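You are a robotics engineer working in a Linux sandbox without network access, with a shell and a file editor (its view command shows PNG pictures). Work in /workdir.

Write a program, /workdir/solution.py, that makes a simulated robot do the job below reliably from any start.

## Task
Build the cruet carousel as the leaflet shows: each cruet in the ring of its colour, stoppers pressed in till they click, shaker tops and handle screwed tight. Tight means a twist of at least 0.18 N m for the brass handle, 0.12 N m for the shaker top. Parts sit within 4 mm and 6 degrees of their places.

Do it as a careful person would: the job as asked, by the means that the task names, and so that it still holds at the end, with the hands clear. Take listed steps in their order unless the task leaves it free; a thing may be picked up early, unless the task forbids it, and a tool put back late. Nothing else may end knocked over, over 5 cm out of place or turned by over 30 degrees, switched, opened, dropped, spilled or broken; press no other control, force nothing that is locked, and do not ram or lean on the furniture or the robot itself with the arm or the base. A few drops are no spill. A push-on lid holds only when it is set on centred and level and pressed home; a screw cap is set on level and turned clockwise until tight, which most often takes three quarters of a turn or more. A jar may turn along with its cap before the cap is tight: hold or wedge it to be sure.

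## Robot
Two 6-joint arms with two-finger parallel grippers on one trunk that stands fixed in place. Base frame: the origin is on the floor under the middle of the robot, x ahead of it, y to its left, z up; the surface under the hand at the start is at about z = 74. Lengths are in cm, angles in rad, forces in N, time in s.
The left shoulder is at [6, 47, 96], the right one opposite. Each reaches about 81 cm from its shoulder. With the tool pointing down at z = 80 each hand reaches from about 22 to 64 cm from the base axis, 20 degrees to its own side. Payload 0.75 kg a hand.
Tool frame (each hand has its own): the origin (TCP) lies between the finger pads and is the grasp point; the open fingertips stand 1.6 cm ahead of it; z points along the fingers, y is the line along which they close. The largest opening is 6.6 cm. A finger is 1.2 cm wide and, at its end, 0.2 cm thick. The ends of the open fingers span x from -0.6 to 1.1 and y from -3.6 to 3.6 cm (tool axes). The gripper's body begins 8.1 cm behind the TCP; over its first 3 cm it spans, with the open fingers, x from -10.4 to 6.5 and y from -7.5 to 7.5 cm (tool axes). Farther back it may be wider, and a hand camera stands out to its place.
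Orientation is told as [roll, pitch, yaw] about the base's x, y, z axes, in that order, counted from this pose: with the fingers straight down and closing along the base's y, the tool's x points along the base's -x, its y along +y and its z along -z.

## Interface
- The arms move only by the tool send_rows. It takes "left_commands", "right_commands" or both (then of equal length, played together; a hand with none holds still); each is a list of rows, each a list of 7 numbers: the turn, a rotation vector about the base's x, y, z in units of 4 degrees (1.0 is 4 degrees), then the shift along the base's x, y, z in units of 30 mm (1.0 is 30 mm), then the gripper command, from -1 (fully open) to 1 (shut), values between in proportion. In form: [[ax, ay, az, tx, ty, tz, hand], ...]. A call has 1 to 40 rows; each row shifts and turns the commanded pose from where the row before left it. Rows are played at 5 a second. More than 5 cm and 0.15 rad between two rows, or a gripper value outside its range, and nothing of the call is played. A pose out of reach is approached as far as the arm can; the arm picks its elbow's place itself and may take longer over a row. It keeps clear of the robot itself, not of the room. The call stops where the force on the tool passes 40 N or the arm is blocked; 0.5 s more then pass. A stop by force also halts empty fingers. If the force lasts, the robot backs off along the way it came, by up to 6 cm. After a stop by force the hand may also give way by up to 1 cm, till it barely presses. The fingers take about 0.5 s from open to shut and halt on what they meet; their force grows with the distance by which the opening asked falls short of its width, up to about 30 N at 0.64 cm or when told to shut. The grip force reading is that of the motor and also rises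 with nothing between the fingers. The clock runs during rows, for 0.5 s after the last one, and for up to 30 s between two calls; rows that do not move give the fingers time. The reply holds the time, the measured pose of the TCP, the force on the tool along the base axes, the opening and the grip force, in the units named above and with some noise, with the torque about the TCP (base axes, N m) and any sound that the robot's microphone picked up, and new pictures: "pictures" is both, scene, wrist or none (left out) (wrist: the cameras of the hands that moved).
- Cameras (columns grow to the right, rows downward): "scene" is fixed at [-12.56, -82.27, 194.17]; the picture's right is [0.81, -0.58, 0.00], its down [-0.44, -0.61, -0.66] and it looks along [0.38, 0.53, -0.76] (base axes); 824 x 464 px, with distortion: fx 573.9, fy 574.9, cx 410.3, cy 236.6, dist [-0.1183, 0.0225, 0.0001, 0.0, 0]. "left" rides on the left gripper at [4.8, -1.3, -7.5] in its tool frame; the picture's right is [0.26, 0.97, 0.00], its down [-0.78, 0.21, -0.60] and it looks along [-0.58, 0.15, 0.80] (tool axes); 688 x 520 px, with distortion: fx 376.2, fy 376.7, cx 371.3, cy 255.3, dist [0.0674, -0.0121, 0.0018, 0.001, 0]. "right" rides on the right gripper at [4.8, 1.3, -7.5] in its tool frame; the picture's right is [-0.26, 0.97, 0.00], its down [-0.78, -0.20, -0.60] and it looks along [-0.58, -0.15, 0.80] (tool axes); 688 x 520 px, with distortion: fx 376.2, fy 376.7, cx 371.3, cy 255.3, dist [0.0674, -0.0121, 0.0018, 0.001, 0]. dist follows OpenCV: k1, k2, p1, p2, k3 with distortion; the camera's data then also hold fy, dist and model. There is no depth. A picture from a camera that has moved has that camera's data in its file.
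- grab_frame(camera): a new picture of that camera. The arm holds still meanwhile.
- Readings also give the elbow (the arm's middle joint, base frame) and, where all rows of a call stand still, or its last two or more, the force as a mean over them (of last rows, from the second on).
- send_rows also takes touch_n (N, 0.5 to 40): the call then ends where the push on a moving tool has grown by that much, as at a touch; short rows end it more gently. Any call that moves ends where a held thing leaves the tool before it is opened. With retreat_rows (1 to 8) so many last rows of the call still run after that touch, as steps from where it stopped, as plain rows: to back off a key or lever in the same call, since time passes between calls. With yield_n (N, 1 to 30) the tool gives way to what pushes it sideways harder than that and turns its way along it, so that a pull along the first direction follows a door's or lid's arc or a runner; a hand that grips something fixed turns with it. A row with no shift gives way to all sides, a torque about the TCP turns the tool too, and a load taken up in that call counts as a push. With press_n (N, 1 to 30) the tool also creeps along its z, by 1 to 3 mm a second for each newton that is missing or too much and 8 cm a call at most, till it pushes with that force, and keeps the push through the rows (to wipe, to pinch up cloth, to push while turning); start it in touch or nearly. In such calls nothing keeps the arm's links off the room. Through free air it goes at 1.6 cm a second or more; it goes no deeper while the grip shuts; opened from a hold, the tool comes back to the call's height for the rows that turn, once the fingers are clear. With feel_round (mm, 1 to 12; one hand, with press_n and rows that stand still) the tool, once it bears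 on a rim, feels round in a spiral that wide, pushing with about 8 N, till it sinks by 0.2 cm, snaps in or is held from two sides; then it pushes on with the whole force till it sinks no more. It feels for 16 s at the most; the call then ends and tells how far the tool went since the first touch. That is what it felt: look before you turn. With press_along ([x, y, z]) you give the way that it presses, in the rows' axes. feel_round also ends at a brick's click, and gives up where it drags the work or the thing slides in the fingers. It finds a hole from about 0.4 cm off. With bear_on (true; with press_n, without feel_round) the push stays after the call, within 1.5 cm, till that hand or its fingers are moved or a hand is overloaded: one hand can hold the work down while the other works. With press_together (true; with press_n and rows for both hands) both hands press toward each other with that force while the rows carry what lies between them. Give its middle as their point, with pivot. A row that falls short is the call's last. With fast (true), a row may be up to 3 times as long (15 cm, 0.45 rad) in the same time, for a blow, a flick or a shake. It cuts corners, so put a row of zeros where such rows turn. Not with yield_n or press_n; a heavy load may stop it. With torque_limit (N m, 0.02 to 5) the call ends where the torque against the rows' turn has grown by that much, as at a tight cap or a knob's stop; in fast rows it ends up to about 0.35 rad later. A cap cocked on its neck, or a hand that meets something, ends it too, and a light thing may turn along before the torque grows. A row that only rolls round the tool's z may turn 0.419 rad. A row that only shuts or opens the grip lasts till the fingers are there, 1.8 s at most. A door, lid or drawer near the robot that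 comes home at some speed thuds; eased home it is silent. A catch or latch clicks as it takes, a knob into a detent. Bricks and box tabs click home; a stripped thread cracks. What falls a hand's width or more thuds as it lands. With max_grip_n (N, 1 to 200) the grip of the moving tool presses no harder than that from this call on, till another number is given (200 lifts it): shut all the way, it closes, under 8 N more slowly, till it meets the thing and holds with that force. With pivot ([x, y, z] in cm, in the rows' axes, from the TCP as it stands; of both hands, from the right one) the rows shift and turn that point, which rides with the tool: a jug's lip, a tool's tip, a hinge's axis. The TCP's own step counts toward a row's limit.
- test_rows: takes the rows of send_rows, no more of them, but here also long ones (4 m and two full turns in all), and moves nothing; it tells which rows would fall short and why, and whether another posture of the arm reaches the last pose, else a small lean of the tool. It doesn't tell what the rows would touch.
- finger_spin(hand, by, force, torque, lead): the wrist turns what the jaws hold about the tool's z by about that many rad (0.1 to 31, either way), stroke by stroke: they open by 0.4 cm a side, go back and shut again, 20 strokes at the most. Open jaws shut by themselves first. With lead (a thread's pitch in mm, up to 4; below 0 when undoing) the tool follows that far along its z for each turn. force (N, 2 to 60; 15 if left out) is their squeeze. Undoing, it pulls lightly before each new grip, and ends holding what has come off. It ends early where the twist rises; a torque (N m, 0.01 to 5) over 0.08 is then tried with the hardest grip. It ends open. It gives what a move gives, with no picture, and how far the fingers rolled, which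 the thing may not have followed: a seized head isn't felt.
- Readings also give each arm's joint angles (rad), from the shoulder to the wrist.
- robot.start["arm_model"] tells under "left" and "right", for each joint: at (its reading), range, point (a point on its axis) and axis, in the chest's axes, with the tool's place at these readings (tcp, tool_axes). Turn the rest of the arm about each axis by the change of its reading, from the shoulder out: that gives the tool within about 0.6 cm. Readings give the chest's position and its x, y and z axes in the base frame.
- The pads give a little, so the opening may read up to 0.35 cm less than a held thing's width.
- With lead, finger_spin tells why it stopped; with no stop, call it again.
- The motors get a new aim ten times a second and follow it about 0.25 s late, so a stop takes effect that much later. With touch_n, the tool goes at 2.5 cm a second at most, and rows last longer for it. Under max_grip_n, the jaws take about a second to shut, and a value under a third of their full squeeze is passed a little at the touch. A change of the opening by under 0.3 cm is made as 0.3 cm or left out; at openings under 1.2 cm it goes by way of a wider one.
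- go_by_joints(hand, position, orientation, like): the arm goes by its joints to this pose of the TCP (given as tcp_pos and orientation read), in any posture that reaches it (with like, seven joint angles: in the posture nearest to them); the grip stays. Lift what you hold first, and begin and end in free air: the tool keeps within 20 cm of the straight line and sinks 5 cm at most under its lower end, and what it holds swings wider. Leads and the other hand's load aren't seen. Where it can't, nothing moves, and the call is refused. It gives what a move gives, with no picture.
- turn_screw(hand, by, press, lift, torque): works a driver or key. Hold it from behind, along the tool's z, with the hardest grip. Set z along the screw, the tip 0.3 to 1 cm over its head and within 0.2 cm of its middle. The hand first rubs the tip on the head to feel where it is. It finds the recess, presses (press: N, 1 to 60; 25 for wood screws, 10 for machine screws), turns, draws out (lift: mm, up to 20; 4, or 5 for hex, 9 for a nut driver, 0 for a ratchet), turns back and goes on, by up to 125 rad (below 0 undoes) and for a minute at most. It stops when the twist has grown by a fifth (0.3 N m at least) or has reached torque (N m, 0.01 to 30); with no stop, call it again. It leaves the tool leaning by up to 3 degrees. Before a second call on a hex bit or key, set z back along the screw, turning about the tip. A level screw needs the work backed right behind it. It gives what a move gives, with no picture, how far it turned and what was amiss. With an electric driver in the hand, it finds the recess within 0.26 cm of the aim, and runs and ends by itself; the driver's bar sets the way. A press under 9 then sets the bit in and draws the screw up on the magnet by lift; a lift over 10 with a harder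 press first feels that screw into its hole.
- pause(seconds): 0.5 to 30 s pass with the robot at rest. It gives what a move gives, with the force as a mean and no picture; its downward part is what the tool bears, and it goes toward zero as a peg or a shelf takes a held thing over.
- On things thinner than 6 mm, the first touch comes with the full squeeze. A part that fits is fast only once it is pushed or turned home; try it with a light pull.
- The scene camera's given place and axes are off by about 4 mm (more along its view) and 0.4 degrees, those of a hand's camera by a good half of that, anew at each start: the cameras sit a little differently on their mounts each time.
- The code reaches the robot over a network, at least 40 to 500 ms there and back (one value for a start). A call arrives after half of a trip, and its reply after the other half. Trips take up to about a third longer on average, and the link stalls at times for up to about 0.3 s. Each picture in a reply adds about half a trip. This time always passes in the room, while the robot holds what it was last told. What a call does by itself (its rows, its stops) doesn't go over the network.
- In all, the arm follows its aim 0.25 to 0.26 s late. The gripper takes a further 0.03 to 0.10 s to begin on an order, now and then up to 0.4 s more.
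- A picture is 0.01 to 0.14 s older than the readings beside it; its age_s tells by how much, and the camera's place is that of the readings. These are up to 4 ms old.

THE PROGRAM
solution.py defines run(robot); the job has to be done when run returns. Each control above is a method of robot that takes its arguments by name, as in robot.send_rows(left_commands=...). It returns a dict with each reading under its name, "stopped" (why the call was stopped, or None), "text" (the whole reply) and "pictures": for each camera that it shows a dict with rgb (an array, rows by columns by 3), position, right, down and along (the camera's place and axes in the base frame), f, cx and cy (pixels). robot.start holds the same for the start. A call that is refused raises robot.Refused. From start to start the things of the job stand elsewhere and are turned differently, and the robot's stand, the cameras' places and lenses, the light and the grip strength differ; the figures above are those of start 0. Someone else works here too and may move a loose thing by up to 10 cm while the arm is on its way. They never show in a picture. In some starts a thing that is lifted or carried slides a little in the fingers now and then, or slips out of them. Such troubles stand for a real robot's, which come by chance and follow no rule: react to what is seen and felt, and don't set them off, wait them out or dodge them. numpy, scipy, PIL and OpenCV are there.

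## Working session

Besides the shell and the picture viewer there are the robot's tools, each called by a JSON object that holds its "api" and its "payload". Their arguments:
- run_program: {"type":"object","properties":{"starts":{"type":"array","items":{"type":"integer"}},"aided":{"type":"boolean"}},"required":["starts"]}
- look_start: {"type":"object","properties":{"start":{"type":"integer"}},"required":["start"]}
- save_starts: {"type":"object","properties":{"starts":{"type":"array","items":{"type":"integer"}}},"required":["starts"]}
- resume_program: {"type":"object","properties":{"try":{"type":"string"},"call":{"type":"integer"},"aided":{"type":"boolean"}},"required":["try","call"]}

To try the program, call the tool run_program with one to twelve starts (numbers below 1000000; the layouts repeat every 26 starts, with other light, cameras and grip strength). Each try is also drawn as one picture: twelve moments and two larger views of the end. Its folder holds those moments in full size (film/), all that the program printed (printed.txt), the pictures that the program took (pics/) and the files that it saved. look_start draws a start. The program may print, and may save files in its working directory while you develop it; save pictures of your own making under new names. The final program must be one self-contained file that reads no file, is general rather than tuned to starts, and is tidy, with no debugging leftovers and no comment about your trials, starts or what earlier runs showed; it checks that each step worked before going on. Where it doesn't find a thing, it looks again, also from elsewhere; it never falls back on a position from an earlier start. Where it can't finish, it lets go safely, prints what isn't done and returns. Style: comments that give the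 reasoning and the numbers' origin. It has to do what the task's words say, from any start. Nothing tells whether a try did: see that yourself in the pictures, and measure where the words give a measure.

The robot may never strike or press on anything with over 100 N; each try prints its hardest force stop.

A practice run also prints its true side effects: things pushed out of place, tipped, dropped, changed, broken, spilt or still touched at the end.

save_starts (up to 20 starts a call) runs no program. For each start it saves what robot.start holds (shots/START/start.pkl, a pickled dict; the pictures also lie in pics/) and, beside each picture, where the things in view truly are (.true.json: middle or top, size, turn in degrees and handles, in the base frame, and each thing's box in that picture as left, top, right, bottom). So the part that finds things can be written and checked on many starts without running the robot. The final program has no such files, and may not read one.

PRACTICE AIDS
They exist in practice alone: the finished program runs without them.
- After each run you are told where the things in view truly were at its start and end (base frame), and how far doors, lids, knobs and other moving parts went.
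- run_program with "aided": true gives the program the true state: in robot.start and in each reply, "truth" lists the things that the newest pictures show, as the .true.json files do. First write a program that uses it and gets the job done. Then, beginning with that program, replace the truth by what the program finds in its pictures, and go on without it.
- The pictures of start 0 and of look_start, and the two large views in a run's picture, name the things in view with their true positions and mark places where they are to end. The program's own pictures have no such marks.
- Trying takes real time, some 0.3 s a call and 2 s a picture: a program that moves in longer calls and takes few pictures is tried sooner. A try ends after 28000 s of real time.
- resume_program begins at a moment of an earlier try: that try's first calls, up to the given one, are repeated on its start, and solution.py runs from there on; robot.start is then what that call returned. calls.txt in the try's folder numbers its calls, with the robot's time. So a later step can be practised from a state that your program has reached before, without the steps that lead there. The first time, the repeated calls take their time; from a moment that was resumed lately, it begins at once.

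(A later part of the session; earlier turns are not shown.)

```bash
cd /workdir; cat src/h_plan.py src/i_work.py src/j_scout.py
```

```text
# Per kind: the width gripped, the lowest height on the part that a fingertip may come to, and the
# height at which it is best gripped (cm above its underside).
GRIPS = {
    "foot": (1.2, 2.0, 3.4),
    "cage": (2.8, 1.15, 1.5),
    "ball": (2.0, 0.7, 1.0),
    "platter": (3.38, 1.3, 2.4),
    "collar": (2.8, 0.13, 0.5),
    "handle": (2.5, 4.2, 5.25),
    "pepper": (4.0, 2.0, 3.3),
    "salt": (4.0, 2.0, 3.3),
    "chilli": (4.0, 2.2, 3.5),
    "vinegar": (4.0, 2.4, 3.7),
    "soy": (4.0, 2.4, 3.7),
    "lid": (1.38, 1.45, 2.05),
    "stopper": (2.2, 1.1, 1.7),
    "top": (3.32, 0.3, 0.9),
}


def grip_pose(kind, lean, x=PAD_X):
    """The tool's pose in a part's own axes when it holds the part with this lean, at x across the pads."""
    _, lowest, best = GRIPS[kind]
    corner = 0.6 * abs(math.sin(lean))  # a leaning fingertip dips by half its width
    depth = float(np.clip((best - lowest - corner) / math.cos(lean), 0.2, TIP_Z))
    R = attitude(0.0, lean)
    return Pose(UP * (lowest + corner + depth * math.cos(lean)) - R @ [x, 0.0, TIP_Z - depth], R)


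def side_grip(kind, lean):
    """Like grip_pose, for a part that lies: the fingertips keep 2 mm off the ground, now and once it stands."""
    width, _, best = GRIPS[kind]
    sine, cosine = abs(math.sin(lean)), math.cos(lean)
    depth = min(TIP_Z, (width / 2 - 0.2 - 0.6 * cosine) / sine, (best - 0.35 - 0.6 * sine) / max(cosine, 0.01))
    R = attitude(0.0, lean)
    return Pose(UP * (best - 0.15) - R @ [PAD_X, 0.0, TIP_Z - max(depth, 0.2)], R)


def gap(points, posts, above=1.0):
    """The least distance from points to posts (x, y, radius, top); height over a post counts above times."""
    low, high = points.min(axis=0), points.max(axis=0)
    grown = posts[:, 2:3] + 3.0
    posts = posts[((posts[:, :2] > low[:2] - grown) & (posts[:, :2] < high[:2] + grown)).all(axis=1)
                  & (posts[:, 3] > low[2] - 3.0)]
    if not len(posts):
        return 3.0
    points = points[points[:, 2] < posts[:, 3].max() + 3.0]
    beside = np.hypot(points[:, :1] - posts[:, 0], points[:, 1:2] - posts[:, 1]) - posts[:, 2]
    over = (points[:, 2:] - posts[:, 3]) * above
    return min(3.0, float(np.where((beside > 0) & (over > 0), np.hypot(beside, over), np.maximum(beside, over)).min()))


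def hand_gap(pose, opening, posts, own=None):
    """How clear the hand is of the posts; of those of the part it grips, only its body has to be.

    Fingertips may come close above a surface: heights are well known, and a touch there does no harm.
    """
    body = gap(pose.apply(BODY_POINTS), posts if own is None else np.r_[posts, own])
    return min(gap(pose.apply(finger_points(opening)), posts, above=6.0), body - 0.4)


def upright_frames(point, count=24):
    """A part's possible axes when it stands at point: it is round, so they differ only in yaw."""
    return [Pose(point, turn(UP * 2 * math.pi * k / count)) for k in range(count)]


def lying_frames(point, axis):
    """Those of a part that lies along axis: the fingers have to close level, which leaves two."""
    across = unit(np.cross(UP, axis))
    return [Pose(point, np.c_[np.cross(y, axis), y, axis]) for y in (across, -across)]


def frames_of(thing):
    return upright_frames(thing.pose.p) if thing.upright() else lying_frames(thing.pose.p, thing.pose.R[:, 2])


def best_stance(arm, frames, grip, opening, posts, own, rise):
    """Among a part's frames the one in which the hand is best off: (merit, frame).

    The hand has to reach it, also rise higher up, and to keep clear on the way down.
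    """
    best = (-math.inf, None)
    for frame in frames:
        pose = frame @ grip
        left = min(arm.reach_left(pose), arm.reach_left(pose.shifted(UP * rise)))
        q = arm.joints_for(pose) if left > 0 else None
        if q is None:
            continue
        # Best are postures near the plain one, which leave the wrist room to turn either way.
        merit = 0.04 * min(left, 6.0) - 0.07 * abs(q[5]) - 0.1 * abs(q[3]) - max(0.0, 0.45 - q[4])
        if merit + 1.0 > best[0]:
            clear = min(hand_gap(pose.shifted(UP * up), opening, posts, own) for up in (0.0, 2.5))
            merit += min(clear, 0.5) + 0.5 * min(clear, 1.0) + 4.0 * min(clear - 0.25, 0.0)
            best = max(best, (merit, frame), key=lambda b: b[0])
    return best


class Plan:
    """How a part is to be moved: the arm, the grip, and the part's frames where it is taken and put."""

    def __init__(self, merit=-math.inf, arm=None, grip=None, take=None, put=None):
        self.merit, self.arm, self.grip, self.take, self.put = merit, arm, grip, take, put

    def sound(self):
        """Whether it is in reach and touches nothing; best_stance gives about 1 for an easy stance."""
        return self.merit > -0.6


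def open_for(kind):
    """The opening on the way down to a part: 8 mm to spare on each side."""
    return min(GRIPS[kind][0] + 1.6, FULL_OPENING)


RELEASE = 1.0  # the fingers open by this much to let go


OVER_TRAYS = TRAY + 9.0 + TIP_Z  # with the tool this high, the fingertips pass over the tallest loose part


class Bench:
    """What stands where, and the hands' ways between it."""

    def __init__(self, link):
        self.link = link
        self.arms = self.left, self.right = Arm(link, "left"), Arm(link, "right")
        self.observer = None
        self.forget()

    def forget(self):
        self.things, self.trays = [], []
        # As posts: the table, and the plate that the arms stand on, which ends at x = 20 with its top at 83.3.
        self.fixtures = np.array([[45.0, 0.0, 200.0, TABLE], [20.6 - 1000.0, 0.0, 1000.0, 83.5]])

    def other(self, arm):
        return self.left if arm is self.right else self.right

    def add_fixtures(self, points, radius, top):
        self.fixtures = np.r_[self.fixtures, np.c_[points[:, :2], np.full(len(points), radius), np.zeros(len(points)) + top]]

    def posts(self, *left_out):
        held = [arm.held for arm in self.arms]
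        return np.concatenate([self.fixtures] + [t.posts() for t in self.things if t not in (*held, *left_out)])

    def clearance(self, arm, pose, posts):
        """How far the hand, with what it holds, is from the posts."""
        points = [BODY_POINTS, finger_points(arm.opening if arm.held else FULL_OPENING * (1 - arm.grip) / 2)]
        if arm.held:
            points.append(arm.hold.apply(arm.held.skin()))
        return gap(pose.apply(np.concatenate(points)), posts)

    def clear_above(self, arm, pose, room=1.2):
        """The lowest pose straight above this one that leaves the hand that much room."""
        posts = self.posts()
        for rise in np.arange(0.0, 25.0, 0.5):
            if self.clearance(arm, pose.shifted(UP * rise), posts) >= room:
                break
        return pose.shifted(UP * rise)

    def rise(self, arm):
        """Lifts the hand straight up till it is clear of everything."""
        arm.move(arm.within_reach(self.clear_above(arm, arm.pose())), pace=1.2)

    def route(self, arm, goal):
        """Poses on the way to goal: straight up, and over at the lowest height that is clear."""
        ends, posts = (arm.pose(), goal), self.posts()
        lowest = min(end.p[2] for end in ends)
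        # Someone may have moved a part: the empty hand keeps above them all.
        for level in (lowest if arm.held else max(lowest, OVER_TRAYS)) + np.arange(0.0, 30.0, 1.5):
            tops = [arm.within_reach(end.shifted(UP * (level - end.p[2]))) if level > end.p[2] else end for end in ends]
            first = arm.joints() if tops[0] is ends[0] else arm.joints_for(tops[0])
            last = arm.joints_for(tops[1])
            if first is None or last is None:
                continue
            poses = [arm.chain.true_pose(q) for q in arm.way(first, last, 2.0)]
            # The arm strays by up to a centimetre on a long way, less so near its ends.
            if all(self.clearance(arm, pose, posts) > min(2.0, 0.9 + 0.3 * min(np.linalg.norm(pose.p - end.p) for end in ends))
                   for pose in poses):
                return [top for top, end in zip(tops, ends) if top is not end]
        raise Trouble("no clear way for the %s hand" % arm.side)

    def travel(self, arm, goal):
        arm.move(*self.route(arm, goal), goal)

    def park(self, arm):
        """Takes a hand back to its own side, out of the other's way and high above the tray."""
        rest = Pose([33.0, 40.0 * arm.sign, 97.0], attitude(0.0))
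        if self.observer is arm:
            self.observer = None
        if np.linalg.norm(arm.pose().p - rest.p) > 3.0:
            self.travel(arm, rest)

    def make_way(self, arm, point):
        """Parks the other hand unless it is well to its own side of a point that this one is going to."""
        other = self.other(arm)
        if (other.pose().p[1] - point[1]) * other.sign < 24.0:
            self.park(other)

    def watch(self, worker, point, poses):
        """Sets the other hand's camera to see a point from another side, while the worker is in these poses.

        One camera alone tells a distance along its view only by size.
        """
        arm, posts = self.other(worker), self.posts()
        hand = cKDTree(np.concatenate([pose.apply(np.r_[BODY_POINTS, finger_points(5.0)]) for pose in poses]))
        ring = np.array([point + heading(a) for a in np.arange(12) * math.pi / 6])
        tool, best = poses[0], (-math.inf, None)
        arm.ask_opening(FULL_OPENING)
        for distance, lean, swing in itertools.product((27.0, 33.0), (0.55, 0.3), (0.0, 0.35, -0.35, 0.7, -0.7)):
            pose = arm.facing(point, distance, arm.bearing(point) + swing, lean)
            if arm.reach_left(pose) < 1.0 or arm.joints_for(pose) is None or self.clearance(arm, pose, posts) < 2.5:
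                continue
            eye = pose.apply(arm.eye)
            hidden = [thing.blocks(ring, eye) for thing in self.things if thing is not worker.held and 2.5 < thing.away(point) < 20]
            hidden += [hull_blocks(planes, tool.local(ring), tool.local(eye), 0.1) for planes in hand_hulls(3.0)]
            apart = hand.query(pose.apply(np.r_[BODY_POINTS, finger_points(FULL_OPENING)]))[0].min()
            angle = np.linalg.norm(np.cross(unit(eye - point), unit(tool.apply(worker.eye) - point)))
            merit = (0.5 * angle - np.any(hidden, axis=0).mean() - 0.03 * distance - 0.15 * abs(swing) + min(0.0, apart - 5.0)
                     - 0.01 * np.linalg.norm(pose.p - arm.pose().p))
            best = max(best, (merit, pose), key=lambda b: b[0])
        if best[0] < -3.0:
            return self.park(arm)
        if np.linalg.norm(best[1].p - arm.pose().p) > 1.5:
            if (worker.pose().p[1] - best[1].p[1]) * worker.sign < 21.0:
                self.park(worker)
            self.travel(arm, best[1])
        self.observer = arm

    def views(self, arm):
        """New pictures of this hand's camera and, if it is watching, the other's."""
        views = [arm.look()]
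        if self.observer is self.other(arm):
            views.append(self.observer.look())
            views[1].other_hands.append((views[0].tool, hand_hulls(arm.opening)))
        if arm.held:
            arm.held.pose = views[0].tool @ arm.hold
        return views

    def view_of(self, point, distance, swing=0.0):
        """A picture of a place from the nearer hand, as steeply from above as it reaches; [] if none does."""
        for arm in sorted(self.arms, key=lambda a: a.distance(point)):
            arm.ask_opening(FULL_OPENING)
            for lean in (-0.25, 0.0, 0.2, 0.4, 0.6, 0.8):
                pose = self.clear_above(arm, arm.facing(point, distance, arm.bearing(point) + swing, lean), 2.5)
                if arm.reach_left(pose) > 1.0 and arm.joints_for(pose) is not None:
                    self.make_way(arm, pose.p)
                    self.observer = None
                    self.travel(arm, pose)
                    return [arm.look()]
        return []

    def plan(self, thing, frames, rise):
        """The best way to take a part and to put it into one of these frames, coming down by rise."""
        best, kind = Plan(), thing.kind
        around, own = self.posts(thing), thing.posts()
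        if thing.upright():
            grips = [(grip_pose(kind, lean), lean) for lean in (0.0, 0.15, 0.3, 0.45, 0.6, 0.75)]
        else:  # the quarter turn is best shared between taking and putting
            grips = [(side_grip(kind, sign * lean), abs(lean - 0.8)) for lean in (0.8, 0.95, 0.65, 1.3, 1.57) for sign in (1, -1)]
        for (grip, cost), arm in itertools.product(grips, self.arms):
            if best.merit > 2.4 - cost:  # more than any stances can give
                continue
            merit, take = best_stance(arm, frames_of(thing), grip, open_for(kind), around, own, 6.0)
            if merit + 1.25 - cost > best.merit and take:
                more, put = best_stance(arm, frames, grip, GRIPS[kind][0] + RELEASE, around, None, rise)
                # Either stance touching something spoils the plan.
                merit = merit + more - cost + 3.0 * (min(merit, 0.0) + min(more, 0.0))
                if merit > best.merit:
                    best = Plan(merit, arm, grip, take, put)
        return best


# Where the left camera looks (x, y on the table), from how far, and the hand's yaw and lean; the right
# one does the mirror image. Each place shows from several sides, and the wrist's postures differ
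# enough to tell the joints' errors apart.
SURVEY = [(40, 46, 30, 0.0, -0.1), (57, 47, 31, 0.4, 0.15), (53, 33, 31, 0.9, 0.35), (37, 24, 28, 0.5, -0.2),
          (63, 27, 33, -0.2, 0.25), (36, 36, 28, -0.6, -0.25), (46, 28, 29, -1.0, 0.0), (52, 18, 31, -1.5, 0.35),
          (64, 6, 42, -0.5, 0.6), (49, 4, 31, -0.8, 0.25), (36, 6, 31, -1.1, 0.1), (58, 14, 36, 0.0, 0.4)]
AREA = np.array([[18.0, -68.0], [84.0, 66.0]])  # all of the table that the hands can work on
DECKS = {"foot": 1.55, "cage": 1.0, "platter": 1.0}  # the discs, and how thick they are
# Shares of a part's edges that show: chance gives up to a third, and never close to a half.
LIKELY, SURE = 0.35, 0.45


class Scout:
    """Finds the parts, and what else stands on the table."""

    def __init__(self, bench):
        self.bench = bench
        self.missing = []  # (kind, where it was last seen)

    def survey(self):
        """Pictures of the whole table. The hands go through their stations in opposite order, so they never meet."""
        arms, views = self.bench.arms, []
        for stations in zip(SURVEY, SURVEY[::-1]):
            rows = {}
            for arm, (x, y, distance, yaw, lean) in zip(arms, stations):
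                goal = arm.facing(np.array([x, arm.sign * y, TABLE]), distance, arm.sign * yaw, lean)
                rows[arm] = arm.rows_for(arm.path_through([arm.must_reach(goal)], 4.5))
            stopped = self.bench.link.send(rows)
            if stopped:
                raise Trouble(stopped)
            views += [arm.look() for arm in arms]
        return views

    def take_stock(self):
        """Calibrates the arms and notes what is on the table."""
        bench, chains, views = self.bench, [arm.chain for arm in self.bench.arms], self.survey()
        bench.forget()
        for chain in chains:
            pixels = [view.smooth[::6, ::6].reshape(-1, 3) for view in views if view.chain is chain]
            chain.white = np.percentile(np.concatenate(pixels), 98, axis=0)
        tracks = feature_tracks(views)
        calibrate(views, chains, tracks)
        # The discs are large enough to be found while heights are still unsure by half a centimetre.
        chart = Chart(views, *AREA, 0.15)
        for kind in DECKS:
            rest = Pose(UP * (TABLE if kind == "foot" else TRAY))
            trials = candidates(chart, kind, rest, self.free(chart, 5.0), 2)
            shares = {t: fit([([t], (0.5, 0.5, 0, 0, 0, 0.05))], views, bench.things, (6, 4, 3))[t] for t in trials}
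            bench.things += sorted(trials, key=shares.get)[-1:]
        calibrate(views, chains, tracks, bench.things, 5)
        self.find_trays(Chart(views, *AREA, 0.2))
        self.find_bystanders(tracks[4])
        for tray in bench.trays:  # now that it is known where they are, their corners get a look from above
            views = views + self.views_around(tray.pose.p, [(-10, 8), (11, 9), (11, -9), (-10, -8)], 31.0)
        chart = self.chart_of_table(views)
        # Those that are hardest to mistake go first, and bar their places to the others.
        for kind in ("chilli", "salt", "pepper", "soy", "vinegar", "handle", "lid", "top", "collar", "stopper", "ball"):
            self.spot(chart, kind, COUNTS[kind])
        sharp = [thing for thing in bench.things if thing.upright() and thing.kind in (*DECKS, *CRUETS, "collar")]
        calibrate(views, chains, tracks, sharp, 4)
        for thing in bench.things:
            fit([([thing], (0.1, 0.1, 0, 0, 0, 0.02))], views, bench.things, (2,))
        kinds = [thing.kind for thing in bench.things]
        self.missing = [(kind, None) for kind, count in COUNTS.items() for _ in range(count - kinds.count(kind))]

    def find_trays(self, chart):
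        """The trays lie to the left and the right, the strip that holds the balls in the left one."""
        bench, points = self.bench, chart.points(0.0)
        for sign in (1.0, -1.0):
            score, tray = find_plate(chart, (16.7, 15.5), 1.5, 75.2, sign * points[..., 1] > 12.0)
            if score < 0.3:
                raise Trouble("the trays were not found")
            bench.trays.append(tray)
            floor = np.array([(x, y, 0.0) for x in np.linspace(-14, 14, 8) for y in np.linspace(-13, 13, 8)])
            bench.add_fixtures(tray.pose.apply(floor), 3.0, TRAY)
            bench.add_fixtures(tray.border(0.7, 0.5)[0], 0.5, 75.25)
        score, strip = find_plate(chart, (1.6, 13.5), 0.0, 75.05, bench.trays[0].outside(points) < 0)
        if score > 0.5:
            bench.add_fixtures(strip.pose.apply(np.outer(np.linspace(-12.3, 12.3, 25), [0, 1, 0])), 1.65, 75.05)

    def find_bystanders(self, points):
        """Makes obstacles of the leaflet and whatever else carries clusters of features above the table."""
        bench = self.bench
        strange = (points[:, 2] > 76.0) & (points[:, 0] > 30.0) & (points[:, 0] < 95.0)
        for tray in bench.trays:
            strange &= tray.outside(points) > 1.0
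        for thing in bench.things:
            strange &= thing.away(points) > thing.radius + 2.0
        points = points[strange]
        points = points[cKDTree(points).query_ball_point(points, 2.5, return_length=True) >= 5]
        points = points[np.argsort(-points[:, 2])]
        points = points[np.unique(np.round(points[:, :2] / 2.0), axis=0, return_index=True)[1]]
        bench.add_fixtures(points, 2.0, points[:, 2] + 1.5)

    def free(self, chart, radius, *left_out):
        """The chart's places at which a part of this radius would not overlap a known one."""
        free = np.ones((len(chart.xs), len(chart.ys)), bool)
        for thing in self.bench.things:
            if thing not in left_out:
                x, y, _ = thing.middle()
                free &= np.hypot(chart.xs[:, None] - x, chart.ys - y) > thing.radius + radius - 0.6
        return free

    def grounds(self, chart, radius, on_decks):
        """The levels that a part may rest on, the likeliest first, each with its free places."""
        points, free = chart.points(0.0), self.free(chart, radius)
        outside = np.min([tray.outside(points) for tray in self.bench.trays], axis=0)
        grounds = [(TRAY, free & (outside < 0.5 - radius)), (TABLE, free & (outside > radius - 0.5))]
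        discs = [thing for thing in self.bench.things if thing.kind in DECKS]
        for disc in discs if on_decks else ():
            grounds.append((disc.pose.p[2] + DECKS[disc.kind], self.free(chart, radius, *discs) & (disc.away(points) < disc.radius)))
        return [(level, places) for level, places in grounds if places.any()]

    def looks_right(self, thing, views):
        """Whether a thing has its kind's colour, and not rather that of a kind with the same shape."""
        if thing.kind not in COLOURS:
            return True
        colours = thing.colours(views, self.bench.things)
        gaps = {kind: colour_gap(colours, kind) for kind in COLOURS if KINDS[kind] is thing.pieces and len(colours)}
        return bool(gaps) and gaps[thing.kind] == min(gaps.values()) < 0.6

    def spot(self, chart, kind, count, on_decks=False):
        """Adds up to count things of a kind that the chart shows and that are not yet known; returns them."""
        bench, shares = self.bench, {}
        radius = KINDS[kind][0][0].radius
        for rest, (level, free) in itertools.product(rests(kind), self.grounds(chart, radius, on_decks)):
            for thing in candidates(chart, kind, rest.shifted(UP * level), free, count + 3):
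                share = fit([([thing], (0.2, 0.2, 0, 0, 0, 0.2))], chart.views, bench.things, (4, 2, 2))[thing]
                rivals = [t for t in shares if t.away(thing.middle()) < 1.5 * radius]
                if share > max([LIKELY] + [shares[t] for t in rivals]) and self.looks_right(thing, chart.views):
                    shares = {**{t: s for t, s in shares.items() if t not in rivals}, thing: share}
            if sum(share > SURE for share in shares.values()) >= count:
                break
        found = sorted(shares, key=shares.get, reverse=True)[:count]
        bench.things += found
        return found

    def chart_of_table(self, views):
        middles = np.array([tray.pose.p[:2] for tray in self.bench.trays])
        return Chart(views, middles.min(axis=0) - 24.0, middles.max(axis=0) + 22.0)

    def views_around(self, point, offsets, distance=28.0):
        """Pictures from above of the places at these offsets from a point, each with another yaw."""
        places = [np.array([point[0] + x, point[1] + y, TRAY]) for x, y in offsets]
        return [view for k, place in enumerate(places) for view in self.bench.view_of(place, distance, (0.0, 0.6, -0.6)[k % 3])]

    def searches(self, near):
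        """Charts from new pictures: of the surroundings of a place, if one is given, then of the whole table."""
        views = []
        if near is not None:
            views += self.views_around(near, [(4, 0), (-4, 6), (-4, -6), (-9, 0)])
            yield Chart(views, near[:2] - 16.0, near[:2] + 16.0)
        left, right = (tray.pose.p for tray in self.bench.trays)
        for middle in (left, (left + right) / 2, right):
            views += self.views_around(middle, [(7, 8), (-13, 8), (-4, 0), (-13, -8), (7, -8)])
        yield self.chart_of_table(views)

    def miss(self, thing):
        self.bench.things.remove(thing)
        self.missing.append((thing.kind, thing.middle()))

    def find_missing(self):
        while self.missing:
            kind, near = self.missing[0]
            if not any(self.spot(chart, kind, 1, on_decks=True) for chart in self.searches(near)):
                raise Trouble("a %s can't be found" % kind)
            del self.missing[0]
```

```bash
cd /workdir; cat src/k_carousel.py src/l_hands.py src/m_turn.py
```

```text
# Per kind (cm): the height of its seat over its host's underside, the heights over the seat at which
# it can catch on the way down, how high it stays when merely set on, and how well it has to be lined up.
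FITS = {
    "cage": (1.55, (7.6, 5.3), 0.0, 0.14),
    "ball": (0.0, (1.0,), 0.0, 0.2),
    "platter": (3.55, (5.6, 3.3), 0.0, 0.14),
    "collar": (6.88, (2.27,), 0.0, 0.09),
    "handle": (7.68, (1.47,), 0.74, 0.09),
    **dict.fromkeys(CRUETS, (1.03, (0.77,), 0.0, 0.14)),
    "lid": (4.12, (0.68,), 0.0, 0.09),
    "stopper": (6.72, (0.9,), 0.1, 0.09),
    "top": (4.66, (1.34,), 0.51, 0.09),
}
HOSTS = {"lid": ("chilli",), "stopper": ("soy", "vinegar"), "top": ("salt", "pepper")}


class Seat:
    """The place of one part on its host."""

    def __init__(self, kind, host, offset):
        height, self.catches, self.proud, self.tolerance = FITS[kind]
        self.host, self.offset = host, offset + UP * height
        # It is pushed a little onto its rest; a ball is dropped, as the fingers reach below its middle.
        self.lowest = 0.4 if kind == "ball" else self.proud - 0.25

    def place(self, above=0.0):
        return self.host.pose.apply(self.offset) + UP * above

    def holds(self, thing):
        """Whether a thing sits in it: by the task's 4 mm and 6 degrees, but for a thread not yet screwed down."""
        x, y, z = thing.pose.p - self.place()
        return math.hypot(x, y) < 0.4 and -0.3 < z < self.proud + 0.3 and thing.pose.tilt() < 0.1


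class Carousel:
    """The foot and the parts on it. They are taken to spin as one with the rotor: the cage, later the platter."""

    def __init__(self, bench, foot):
        self.bench, self.foot = bench, foot
        self.seats = {}
        self.rotor = None
        self.rings = None  # the cruet that belongs in each of the platter's rings

    def parts(self):
        return [self.foot, *self.seats]

    def open_seats(self, kind):
        if kind == "ball":
            spots = [(self.rotor, offset) for _, offset in self.rotor.pieces[1:]]
        elif kind in CRUETS:
            spots = [(self.rotor, self.rotor.pieces[1 + self.rings.index(kind)][1])]
        else:
            spots = [(part, np.zeros(3)) for part in self.parts() if part.kind in HOSTS.get(kind, ("foot",))]
        taken = [seat.place() for part, seat in self.seats.items() if part.kind == kind]
        seats = [Seat(kind, *spot) for spot in spots]
        return [seat for seat in seats if all(np.linalg.norm(seat.place() - place) > 1.0 for place in taken)]

    def add(self, thing, seat):
        if thing.kind in DECKS:
            for hidden in self.seats:  # the platter covers the cage and the balls for good
                self.bench.things.remove(hidden)
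            self.seats, self.rotor, self.foot.pose.R = {}, thing, thing.pose.R
        self.seats[thing] = seat
        self.arrange()

    def arrange(self, spin=0.0):
        """Stands the foot level on the table, spun on by an angle, and puts each part at its seat."""
        x, y, _ = self.foot.pose.p
        R = turn(UP * (math.atan2(self.foot.pose.R[1, 0], self.foot.pose.R[0, 0]) + spin))
        self.foot.pose = Pose([x, y, TABLE], R)
        for thing, seat in self.seats.items():
            thing.pose = Pose(seat.place(seat.proud), R)

    def find_spin(self, views, reach):
        """Spins it by up to reach to where it matches best; in sectors, as outlines change with the spin."""
        trials, fine = [], np.outer(np.arange(-13, 14) * 0.008, [0, 0, 0, 0, 0, 1])
        for sector in np.arange(-round(reach / 0.2), round(reach / 0.2) + 1) * 0.2:
            self.arrange(sector)
            twist, score = best_twist(self.parts(), fine, views, self.bench.things)
            trials.append((score - 0.03 * abs(sector), sector + twist[5]))
            self.arrange(-sector)
        self.arrange(max(trials)[1])

    def see(self, views, reach=0.0):
        """Finds its spin, and its place within reach of where it was; returns the share of edges that show."""
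        self.arrange()
        parts, things = self.parts(), self.bench.things
        if reach:
            scan(parts, shift_grid(X_AXIS, Y_AXIS, reach, 0.1), views, things)
        if self.rotor:
            self.find_spin(views, math.pi / (len(self.rotor.pieces) - 1))
        # Play in the wrist puts each view off by up to 6 mm of its own.
        shifts = [best_twist(parts, shift_grid(X_AXIS, Y_AXIS, 0.72, 0.08), [view], things)[0][:3] for view in views]
        for view, shift in zip(views, shifts):
            view.shift(shifts[0] - shift)
        self.foot.pose = self.foot.pose.shifted(shifts[0])
        self.find_spin(views, 0.0)
        if self.rings:
            self.count_rings(views)
        return fit([(parts, (0.2, 0.2, 0.05, 0.01, 0.01, 0.02))], views, things, (4, 3, 2), True)[self.rotor or self.foot]

    def ring_gaps(self, views, kinds):
        """For each ring, how unlike each of these cruets its colour is; zeros for one that does not show."""
        colours = [self.rotor.colours(views, self.bench.things, piece) for piece in range(1, 6)]
        return np.array([[colour_gap(own, kind) if len(own) > 8 else 0.0 for kind in kinds] for own in colours])

    def read_rings(self, views):
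        """Gives each ring the cruet of its colour."""
        gaps = self.ring_gaps(views, CRUETS)
        rings, cruets = linear_sum_assignment(gaps)
        if not (gaps.any(axis=1) & (gaps[rings, cruets] < 0.8)).all():
            raise Trouble("the rings' colours are unclear")
        self.rings = [CRUETS[k] for k in cruets]

    def count_rings(self, views):
        """Edges tell the spin only up to a fifth of a turn; the rings' colours tell the rest."""
        gaps = self.ring_gaps(views, self.rings)
        costs = [np.trace(np.roll(gaps, -fifths, axis=0)) for fifths in range(5)]
        if min(costs) < costs[0] - 0.8:
            self.arrange(np.argmin(costs) * 2 * math.pi / 5)

    def spin_to_face(self, point, arm):
        """The spin that brings a point on the rotor nearest to an arm."""
        x, y, _ = point - self.foot.pose.p
        return wrap(arm.bearing(self.foot.pose.p) + math.pi - math.atan2(y, x))


SEEN = 0.25  # the share of its edges that a part shows at least in a single close view


def slides(tool, part, reach, swing):
    """The twists by which a part can have slid between the pads: along them, and about the line between them."""
    spins = np.outer(np.arange(-round(swing / 0.08), round(swing / 0.08) + 1) * 0.08, tool.R[:, 1])
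    shifts = shift_grid(tool.R[:, 0], tool.R[:, 2], reach, max(0.07, reach / 10))
    return np.concatenate([shifts + np.r_[np.cross(spin, part.pose.p - tool.p), spin] for spin in spins])


def swung(pose, centre, angle):
    """A pose turned about the upright line through centre."""
    R = turn(UP * angle)
    return Pose(centre - R @ centre, R) @ pose


class Hands:
    """Taking parts, and putting them down or into their seats."""

    def __init__(self, bench, scout, carousel):
        self.bench, self.scout, self.carousel = bench, scout, carousel

    def hover(self, arm, goal):
        """Takes the empty hand to well above a pose."""
        top = self.bench.clear_above(arm, goal)
        self.bench.travel(arm, arm.within_reach(top.shifted(UP * max(0.0, OVER_TRAYS - top.p[2]))))

    def sight(self, thing, views, reach=0.6):
        """Finds a loose part close to where it was. If it is not there, it counts as missing."""
        things = self.bench.things
        if thing.kind != "ball":
            scan([thing], shift_grid(X_AXIS, Y_AXIS, reach, 0.08), views, things)
        if len(thing.pieces) > 1:
            find_spin(thing, views)
        share = fit([([thing], (0.25, 0.25, 0, 0, 0, 0.08))], views, things)[thing]
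        if share < SEEN or not self.scout.looks_right(thing, views):
            self.scout.miss(thing)
            raise Trouble("the %s is not where it was" % thing.kind)

    def see_carousel(self, views):
        if self.carousel.see(views) < SEEN and self.carousel.see(views, 2.5) < SEEN:
            raise Trouble("the carousel is not where it was")

    def close_on(self, arm, kind, goal):
        """Lowers the open hand onto a part and grips it."""
        for pose in (arm.within_reach(self.bench.clear_above(arm, goal)), goal.shifted(UP * 0.3)):
            if arm.pose().p[2] > pose.p[2] and arm.push(pose, pace=1.5, touch_n=20):
                raise Trouble("the hand met something on its way down to the %s" % kind)
        arm.push(goal, pace=0.3)
        arm.shut(20 if kind == "ball" else 30)  # a harder grip can squirt a ball out
        if abs(arm.opening - GRIPS[kind][0] + 0.15) > 0.4:
            raise Trouble("the fingers missed the %s" % kind)

    def pick(self, thing, plan):
        arm, bench = plan.arm, self.bench
        bench.make_way(arm, thing.middle())
        arm.ask_opening(open_for(thing.kind))
        self.hover(arm, plan.take @ plan.grip)
        self.sight(thing, [arm.look()])
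        frame = min(frames_of(thing), key=lambda f: np.linalg.norm(f.R - plan.take.R))
        self.close_on(arm, thing.kind, frame @ plan.grip)
        arm.held, arm.hold, arm.width = thing, arm.pose().inverse() @ thing.pose, arm.opening
        arm.hold.p[1] -= arm.hold.apply(UP * GRIPS[thing.kind][2])[1]  # the fingers have centred it
        bench.rise(arm)

    def let_go(self, arm):
        arm.relax()
        if arm.held:
            arm.held.pose, arm.held = arm.held_pose(), None
        arm.set_opening(arm.opening + RELEASE)
        self.bench.rise(arm)

    def look(self, arm, host=None):
        """Measures how the part lies in the hand and, in the same pictures, where its host is."""
        views, things, part = self.bench.views(arm), self.bench.things, arm.held
        loose = [([part], (0.1, 0.1, 0.1, 0.03, 0.03, 0.03))]
        if host:
            self.see_carousel(views)
            loose.append((self.carousel.parts(), (0.05, 0.05, 0.03, 0.003, 0.003, 0.01)))
            if host.kind in CRUETS:  # it has 1.3 mm of play in its ring
                scan([host], shift_grid(X_AXIS, Y_AXIS, 0.22, 0.05), views, things)
                loose.append(([host], (0.08, 0.08, 0.03, 0.005, 0.005, 0)))
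        tool = views[0].tool
        for reach, swing in ((0.4, 0.0), (1.2, 0.5)):
            part.pose = tool @ arm.hold
            if part.kind != "ball":
                scan([part], slides(tool, part, reach, swing), views, things)
            if fit(loose, views, things, (4, 3, 2, 2), True)[part] > SEEN:
                arm.hold = tool.inverse() @ part.pose
                return
        raise Trouble("the %s does not lie in the hand as it should" % part.kind)

    def passes(self, arm, seat, R, catch, aside):
        """Pushes the part 5 mm past a height at which it could catch; tells whether it went."""
        arm.push(arm.holding_at(seat.place(catch - 0.5) + aside, R), pace=0.5)
        x, y, z = arm.held_pose().p - seat.place()
        return z < catch - 0.17 and math.hypot(x, y) < 0.5

    def insert(self, arm, seat, R):
        """Brings the held part into its seat, with the hand's axes near R."""
        bench, entry = self.bench, seat.catches[0]
        near = arm.holding_at(seat.place(entry + 2.5), R)
        bench.watch(arm, seat.place(entry), [near.shifted(-UP * 2.0), near.shifted(UP * 4.0)])
        top = arm.within_reach(bench.clear_above(arm, near))
        bench.travel(arm, top)
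        if top.p[2] > near.p[2] + 0.6:  # the way down passes close by other parts
            self.look(arm, seat.host)
        for attempt in range(7):
            arm.approach(arm.holding_at(seat.place(entry + 1.0), R), pace=1.5)
            self.look(arm, seat.host)
            # After two failures the pictures may be off by a millimetre: try all round.
            aside = heading(2.4 * attempt) * (0.12 if attempt > 1 else 0.0)
            arm.line_up(arm.holding_at(seat.place(entry + 0.35) + aside, R), seat.tolerance)
            if all(self.passes(arm, seat, R, catch, aside) for catch in seat.catches):
                arm.push(arm.holding_at(seat.place(seat.lowest) + aside, R), pace=0.6)
                return
        raise Trouble("the %s does not go in" % arm.held.kind)

    def measure(self, views, thing, seat):
        """Finds a part that should be at its seat, by itself; tells whether it shows there."""
        things = self.bench.things
        thing.pose = Pose(seat.place(seat.proud), turn(UP * math.atan2(thing.pose.R[1, 0], thing.pose.R[0, 0])))
        if len(thing.pieces) > 1:
            find_spin(thing, views)
        if thing.kind != "ball":
            scan([thing], np.outer(np.arange(-0.1, seat.catches[-1] + 0.3, 0.04) - seat.proud, [0, 0, 1, 0, 0, 0]), views, things)
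        spread = (0.1, 0.1, 0, 0, 0, 0) if thing.kind == "ball" else (0.15, 0.15, 0.15, 0.03, 0.03, 0.03)
        return fit([([thing], spread)], views, things, (5, 3, 2, 2), True)[thing] > SEEN

    def mount(self, thing, seat, plan):
        """Takes a part to its seat, and makes sure that it stays there."""
        arm = plan.arm
        self.pick(thing, plan)
        try:
            self.insert(arm, seat, (plan.put @ plan.grip).R)
        except Slipped:  # right over its seat, it may have fallen in
            if np.linalg.norm((arm.held_pose().p - seat.place())[:2]) > 1.0:
                raise
        self.let_go(arm)
        views = self.bench.views(arm)
        self.carousel.see(views)
        if not self.measure(views, thing, seat):
            self.scout.miss(thing)
        elif seat.holds(thing):
            return self.carousel.add(thing, seat)
        raise Trouble("the %s is not in its seat" % thing.kind)

    def free_spots(self, thing):
        """The roomiest places on the trays for a part, preferring those near it and near a shoulder."""
        bench = self.bench
        grid = np.array([(x, y, 0.0) for x in np.arange(-14, 15.0) for y in np.arange(-13, 14.0)])
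        spots = np.concatenate([tray.pose.apply(grid) for tray in bench.trays])
        spots[:, 2] = TRAY
        posts = bench.posts(thing)
        posts = posts[posts[:, 3] > TRAY + 0.2]
        room = (np.linalg.norm(spots[:, None, :2] - posts[:, :2], axis=2) - posts[:, 2]).min(axis=1) - thing.radius
        far = np.min([arm.distance(spots) for arm in bench.arms], axis=0)
        merit = np.minimum(room, 4.0) - 0.04 * thing.away(spots) - 0.1 * np.abs(far - 46.0) - 100.0 * (room < 0.3)
        return spots[np.argsort(-merit)[[0, 4, 12]]]

    def put_down(self, arm, frame, R):
        """Sets the held part down in a frame, with the hand's axes near R, and looks where it has come to rest."""
        bench, thing, axis = self.bench, arm.held, frame.R[:, 2]
        bench.make_way(arm, frame.p)
        bench.observer = None
        bench.travel(arm, arm.within_reach(bench.clear_above(arm, arm.holding_at(frame.p, R, axis), 2.0)))
        self.look(arm)
        arm.approach(arm.holding_at(frame.p + UP * 0.6, R, axis), pace=1.2)
        arm.push(arm.holding_at(frame.p - UP * 0.2, R, axis), pace=0.3)
        self.let_go(arm)
        thing.pose = Pose([*thing.pose.p[:2], frame.p[2]], frame.R)
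        self.sight(thing, [arm.look()])

    def put_back(self, arm):
        """Returns the held part to a tray, the way up that it is."""
        thing, pose = arm.held, arm.pose()
        self.bench.rise(arm)
        thing.pose = pose @ arm.hold
        rest = min(rests(thing.kind), key=lambda r: abs(r.tilt() - thing.pose.tilt()))
        frames = [Pose(spot, turn(UP * yaw)) @ rest for spot in self.free_spots(thing) for yaw in np.arange(24) * math.pi / 12]
        # In the frame of its rest the hand stays as level as it is now.
        x, y, _ = thing.pose.R[:, 0 if thing.upright() else 2]
        grip = (Pose(thing.pose.p, turn(UP * math.atan2(y, x)) @ rest.R)).inverse() @ pose
        _, frame = best_stance(arm, frames, grip, arm.opening + RELEASE, self.bench.posts(), None, 3.0)
        if frame is None:
            raise Trouble("there is no place for the %s" % thing.kind)
        self.put_down(arm, frame, (frame @ grip).R)

    def stand_up(self, thing):
        """Sets a lying part upright. Where the hand has no room for that, it first lays it down elsewhere."""
        spots = self.free_spots(thing)
        plan = self.bench.plan(thing, [frame for spot in spots for frame in upright_frames(spot)], 3.0)
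        if not plan.sound():
            rest = min(rests(thing.kind), key=lambda r: abs(r.tilt() - thing.pose.tilt()))
            axes = [turn(UP * yaw) @ rest.R[:, 2] for yaw in np.arange(12) * math.pi / 6]
            plan = self.bench.plan(thing, [f for axis in axes for f in lying_frames(spots[0] + rest.p, axis)], 3.0)
        if not plan.sound():
            raise Trouble("the lying %s can't be gripped" % thing.kind)
        self.pick(thing, plan)
        self.put_down(plan.arm, plan.put, (plan.put @ plan.grip).R)


# For the two threads: the pitch (cm), how hard the part is pressed while it turns (N; the push wedges a
# shaker in its ring, which else would spin along), and the twist that the task asks for (N m).
THREADS = {"handle": (0.14, 2.0, 0.18), "top": (0.35, 10.0, 0.12)}
STEP = 0.1  # rad between the poses of a turning hand


class Stroke:
    """One grip's worth of turning: the hand's pose at its start, and the angle about centre that it can go."""

    def __init__(self, merit=-math.inf, arm=None, thing=None, start=None, centre=None, angle=0.0):
        self.merit, self.arm, self.thing, self.start, self.centre, self.angle = merit, arm, thing, start, centre, angle

    def poses(self):
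        return [swung(self.start, self.centre, a) for a in np.linspace(0, self.angle, round(abs(self.angle) / STEP) + 1)]


class Turner(Hands):
    """Work on parts that are mounted: dragging, turning, screwing and pressing."""

    def take_hold(self, arm, thing, poses, opening):
        """Grips a mounted part with the hand at the first of the poses, as far as a new look does not shift it."""
        before = thing.pose.p
        self.bench.watch(arm, thing.middle(), poses[::6] + poses[-1:])
        arm.ask_opening(opening)
        self.hover(arm, poses[0])
        self.see_carousel(self.bench.views(arm))
        shift = (thing.pose.p - before) * [1, 1, 0]
        self.close_on(arm, thing.kind, poses[0].shifted(shift))
        return shift

    def drag(self, place):
        """Slides the bare foot over the table by its spindle."""
        foot = self.carousel.foot
        plan = self.bench.plan(foot, upright_frames(place), 6.0)
        if not plan.sound():
            raise Trouble("the foot is out of reach")
        arm, start, end = plan.arm, plan.take @ plan.grip, plan.put @ plan.grip
        start = start.shifted(self.take_hold(arm, foot, [start, end], open_for("foot")))
        hold, twist = arm.pose().inverse() @ foot.pose, start.twist_to(end)
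        shares = np.linspace(0, 1, int(np.linalg.norm(twist[:3]) / 0.7) + 2)
        # It slides at about 17 N, of which the joints' friction gives 7.
        arm.bear([start.moved(twist * share) for share in shares], 10.0 * unit(twist[:3]))
        arm.relax()
        foot.pose.p = (arm.pose() @ hold).p
        self.carousel.arrange()
        self.let_go(arm)
        self.see_carousel(self.bench.views(arm))

    def spin_stroke(self, angle):
        """The best grip, on the rotor's hub or on a cruet, for spinning the rotor by as much of angle as can be."""
        bench, centre, best = self.bench, self.carousel.foot.pose.p, Stroke()
        angles = np.linspace(0, angle, round(abs(angle) / STEP) + 1)
        for thing in [part for part in self.carousel.seats if part is self.carousel.rotor or part.kind in CRUETS]:
            posts, own = bench.posts(thing), thing.posts()
            for lean, arm in itertools.product((0.0, 0.15, 0.3, 0.45, 0.6), bench.arms):
                grip = grip_pose(thing.kind, lean)
                for start in [frame @ grip for frame in upright_frames(thing.pose.p)]:
                    reached = [*itertools.takewhile(lambda a: arm.reach_left(swung(start, centre, a).shifted(UP * 4.0)) > 0.3, angles)]
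                    merit = abs(reached[-1]) - 1.5 * lean if reached else -math.inf
                    if merit > best.merit + 0.01 and arm.turns_through([swung(start, centre, a) for a in reached]):
                        clear = hand_gap(start, open_for(thing.kind), posts, own)
                        merit += min(0.0, 3.0 * (clear - 0.7))
                        if merit > best.merit and clear > 0.4:
                            best = Stroke(merit, arm, thing, start, centre, reached[-1])
        return best

    def bring_round(self, seat, arm):
        """Spins the rotor till a seat faces an arm."""
        for _ in range(5):
            angle = self.carousel.spin_to_face(seat.place(), arm)
            stroke = self.spin_stroke(angle) if abs(angle) > 0.35 else Stroke()
            if abs(stroke.angle) < 0.25:
                return
            poses = stroke.poses()
            stroke.start = stroke.start.shifted(self.take_hold(stroke.arm, stroke.thing, poses, open_for(stroke.thing.kind)))
            stroke.centre = self.carousel.foot.pose.p
            stroke.arm.follow(stroke.poses())
            self.carousel.arrange(stroke.angle)
            self.let_go(stroke.arm)
            self.see_carousel(self.bench.views(stroke.arm))

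    def screw_stroke(self, thing):
        """The longest clockwise stroke with the least lean."""
        bench, best = self.bench, Stroke()
        posts, own, opening = bench.posts(thing), thing.posts(), GRIPS[thing.kind][0] + RELEASE
        for lean, arm in itertools.product((0.0, 0.1, 0.2, 0.3, 0.45, 0.6), bench.arms):
            grip = grip_pose(thing.kind, lean, 0.05)  # on the wrist's own axis, which then does nearly all the turning
            poses = [Pose(thing.pose.p, turn(UP * (arm.bearing(thing.pose.p) - STEP * k))) @ grip for k in range(-28, 29)]
            free = [arm.reach_left(pose.shifted(UP * 2.0)) > 0.3 and arm.joints_for(pose) is not None
                    and hand_gap(pose, opening, posts, own) > 0.4 for pose in poses]
            for ok, run in itertools.groupby(zip(free, poses), lambda pair: pair[0]):
                run = [pose for _, pose in run]
                merit = min(STEP * len(run), 3.0) + 0.002 * len(run) - 3.0 * lean + 0.02 * min(arm.reach_left(run[0]), 5.0)
                if ok and len(run) > 5 and merit > best.merit:
                    best = Stroke(merit, arm, thing, run[0], thing.pose.p, -STEP * (len(run) - 1))
        return best

    def screw(self, thing):
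        """Turns a part down its thread, stroke by stroke, till it is tight."""
        seat, stroke = self.carousel.seats[thing], self.screw_stroke(thing)
        arm, opening = stroke.arm, GRIPS[thing.kind][0] + RELEASE
        if arm is None:
            raise Trouble("there is no room to turn the %s" % thing.kind)
        wrench, origin = Wrench(arm, *THREADS[thing.kind]), stroke.centre
        self.bench.watch(arm, thing.middle(), stroke.poses()[::6])
        arm.ask_opening(opening)
        self.hover(arm, stroke.start)
        # Twice the turns that the thread has are ample.
        for count in range(int(4 * math.pi * FITS[thing.kind][2] / wrench.pitch / -stroke.angle) + 5):
            views = self.bench.views(arm)
            self.see_carousel(views)
            if not (self.measure(views, thing, seat) and seat.holds(thing)):
                raise Trouble("the %s has come off its thread" % thing.kind)
            seat.proud = max(0.0, thing.pose.p[2] - seat.place()[2])
            if wrench.tight:
                break
            poses = [pose.shifted(thing.pose.p - origin) for pose in stroke.poses()]
            if count:
                arm.follow(poses[::-1])
            self.close_on(arm, thing.kind, poses[0])
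            wrench.turn(poses)
            arm.relax()
            arm.set_opening(opening)
        self.bench.rise(arm)
        if not wrench.tight or seat.proud > 0.2:
            raise Trouble("the %s does not screw down" % thing.kind)
        seat.proud = 0.0

    def press(self, thing):
        """Presses a stopper in with the tips of the shut fingers, harder and harder till it clicks."""
        bench, best = self.bench, (-math.inf, None, None)
        for lean, arm in itertools.product((0.0, 0.15, 0.3, 0.45, 0.6), bench.arms):
            R = attitude(0.0, lean)
            grip = Pose(UP * thing.height - R @ [PAD_X + min(3.0 * lean, 0.6), 0.0, TIP_Z], R)  # a leaning tip bears on its corner
            merit, frame = best_stance(arm, upright_frames(thing.pose.p), grip, 0.0, bench.posts(thing), None, 3.0)
            if merit - lean > best[0]:
                best = (merit - lean, arm, Pose(np.zeros(3), frame.R) @ grip)
        _, arm, tips = best
        if arm is None:
            raise Trouble("the stopper is out of reach")
        bench.watch(arm, thing.middle(), [tips.shifted(thing.pose.p)])
        self.hover(arm, tips.shifted(thing.pose.p))
        views, seat = bench.views(arm), self.carousel.seats[thing]
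        self.see_carousel(views)
        if not (self.measure(views, thing, seat) and seat.holds(thing)):
            raise Trouble("the stopper is not in its bottle")
        arm.shut(30)
        goal = tips.shifted(thing.pose.p)
        arm.line_up(goal.shifted(UP * 0.4), 0.15)
        for force in (10.0, 15.0, 20.0, 25.0):
            if bench.link.snaps > self.snaps or arm.bear([goal], -UP * force):
                break
        arm.relax()
        bench.rise(arm)
        if bench.link.snaps == self.snaps:
            raise Trouble("the stopper does not click")
        seat.proud = 0.0


class Wrench:
    """Turns a gripped part clockwise and feels when it is tight.

    A thread runs free, is stiff for its last 30 degrees or so, and then stops dead.
    """

    def __init__(self, arm, pitch, push, twist):
        self.arm, self.pitch, self.push, self.twist = arm, pitch, push, twist
        self.friction = [0.06]  # what the wrist reads while the thread runs free
        self.stiff = 0.0  # the angle turned at the full twist
        self.tight = False

    def felt(self):
        """The twist about the upright, from the last joint alone: the others' friction is far larger."""
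        axis = self.arm.read_pose().R[:, 2]
        return float(np.dot(self.arm.reading("ft_torque"), axis) / axis[2])

    def turn(self, poses):
        arm, done, careful = self.arm, 0, 0
        top = arm.pose().p[2]
        poses = [Pose([*pose.p[:2], top - self.pitch * STEP * k / (2 * math.pi)], pose.R) for k, pose in enumerate(poses)]
        while done < len(poses) - 1 and not self.tight:
            if careful or self.stiff:
                done, careful = done + 1, max(careful - 1, 0)
                arm.bear([poses[done]], -UP * self.push)
                twist = self.felt() - np.median(self.friction)
                self.stiff += STEP * (twist > self.twist + 0.02)
                self.tight = self.stiff > 0.8 or (self.stiff > 0.15 and twist > self.twist + 0.14)
            elif arm.bear(poses[done:], -UP * self.push, torque_limit=0.13):
                R = arm.pose().R
                done, careful = int(np.argmin([np.linalg.norm(pose.R - R) for pose in poses])), 5
            else:
                done = len(poses)
                self.friction.append(self.felt())
```

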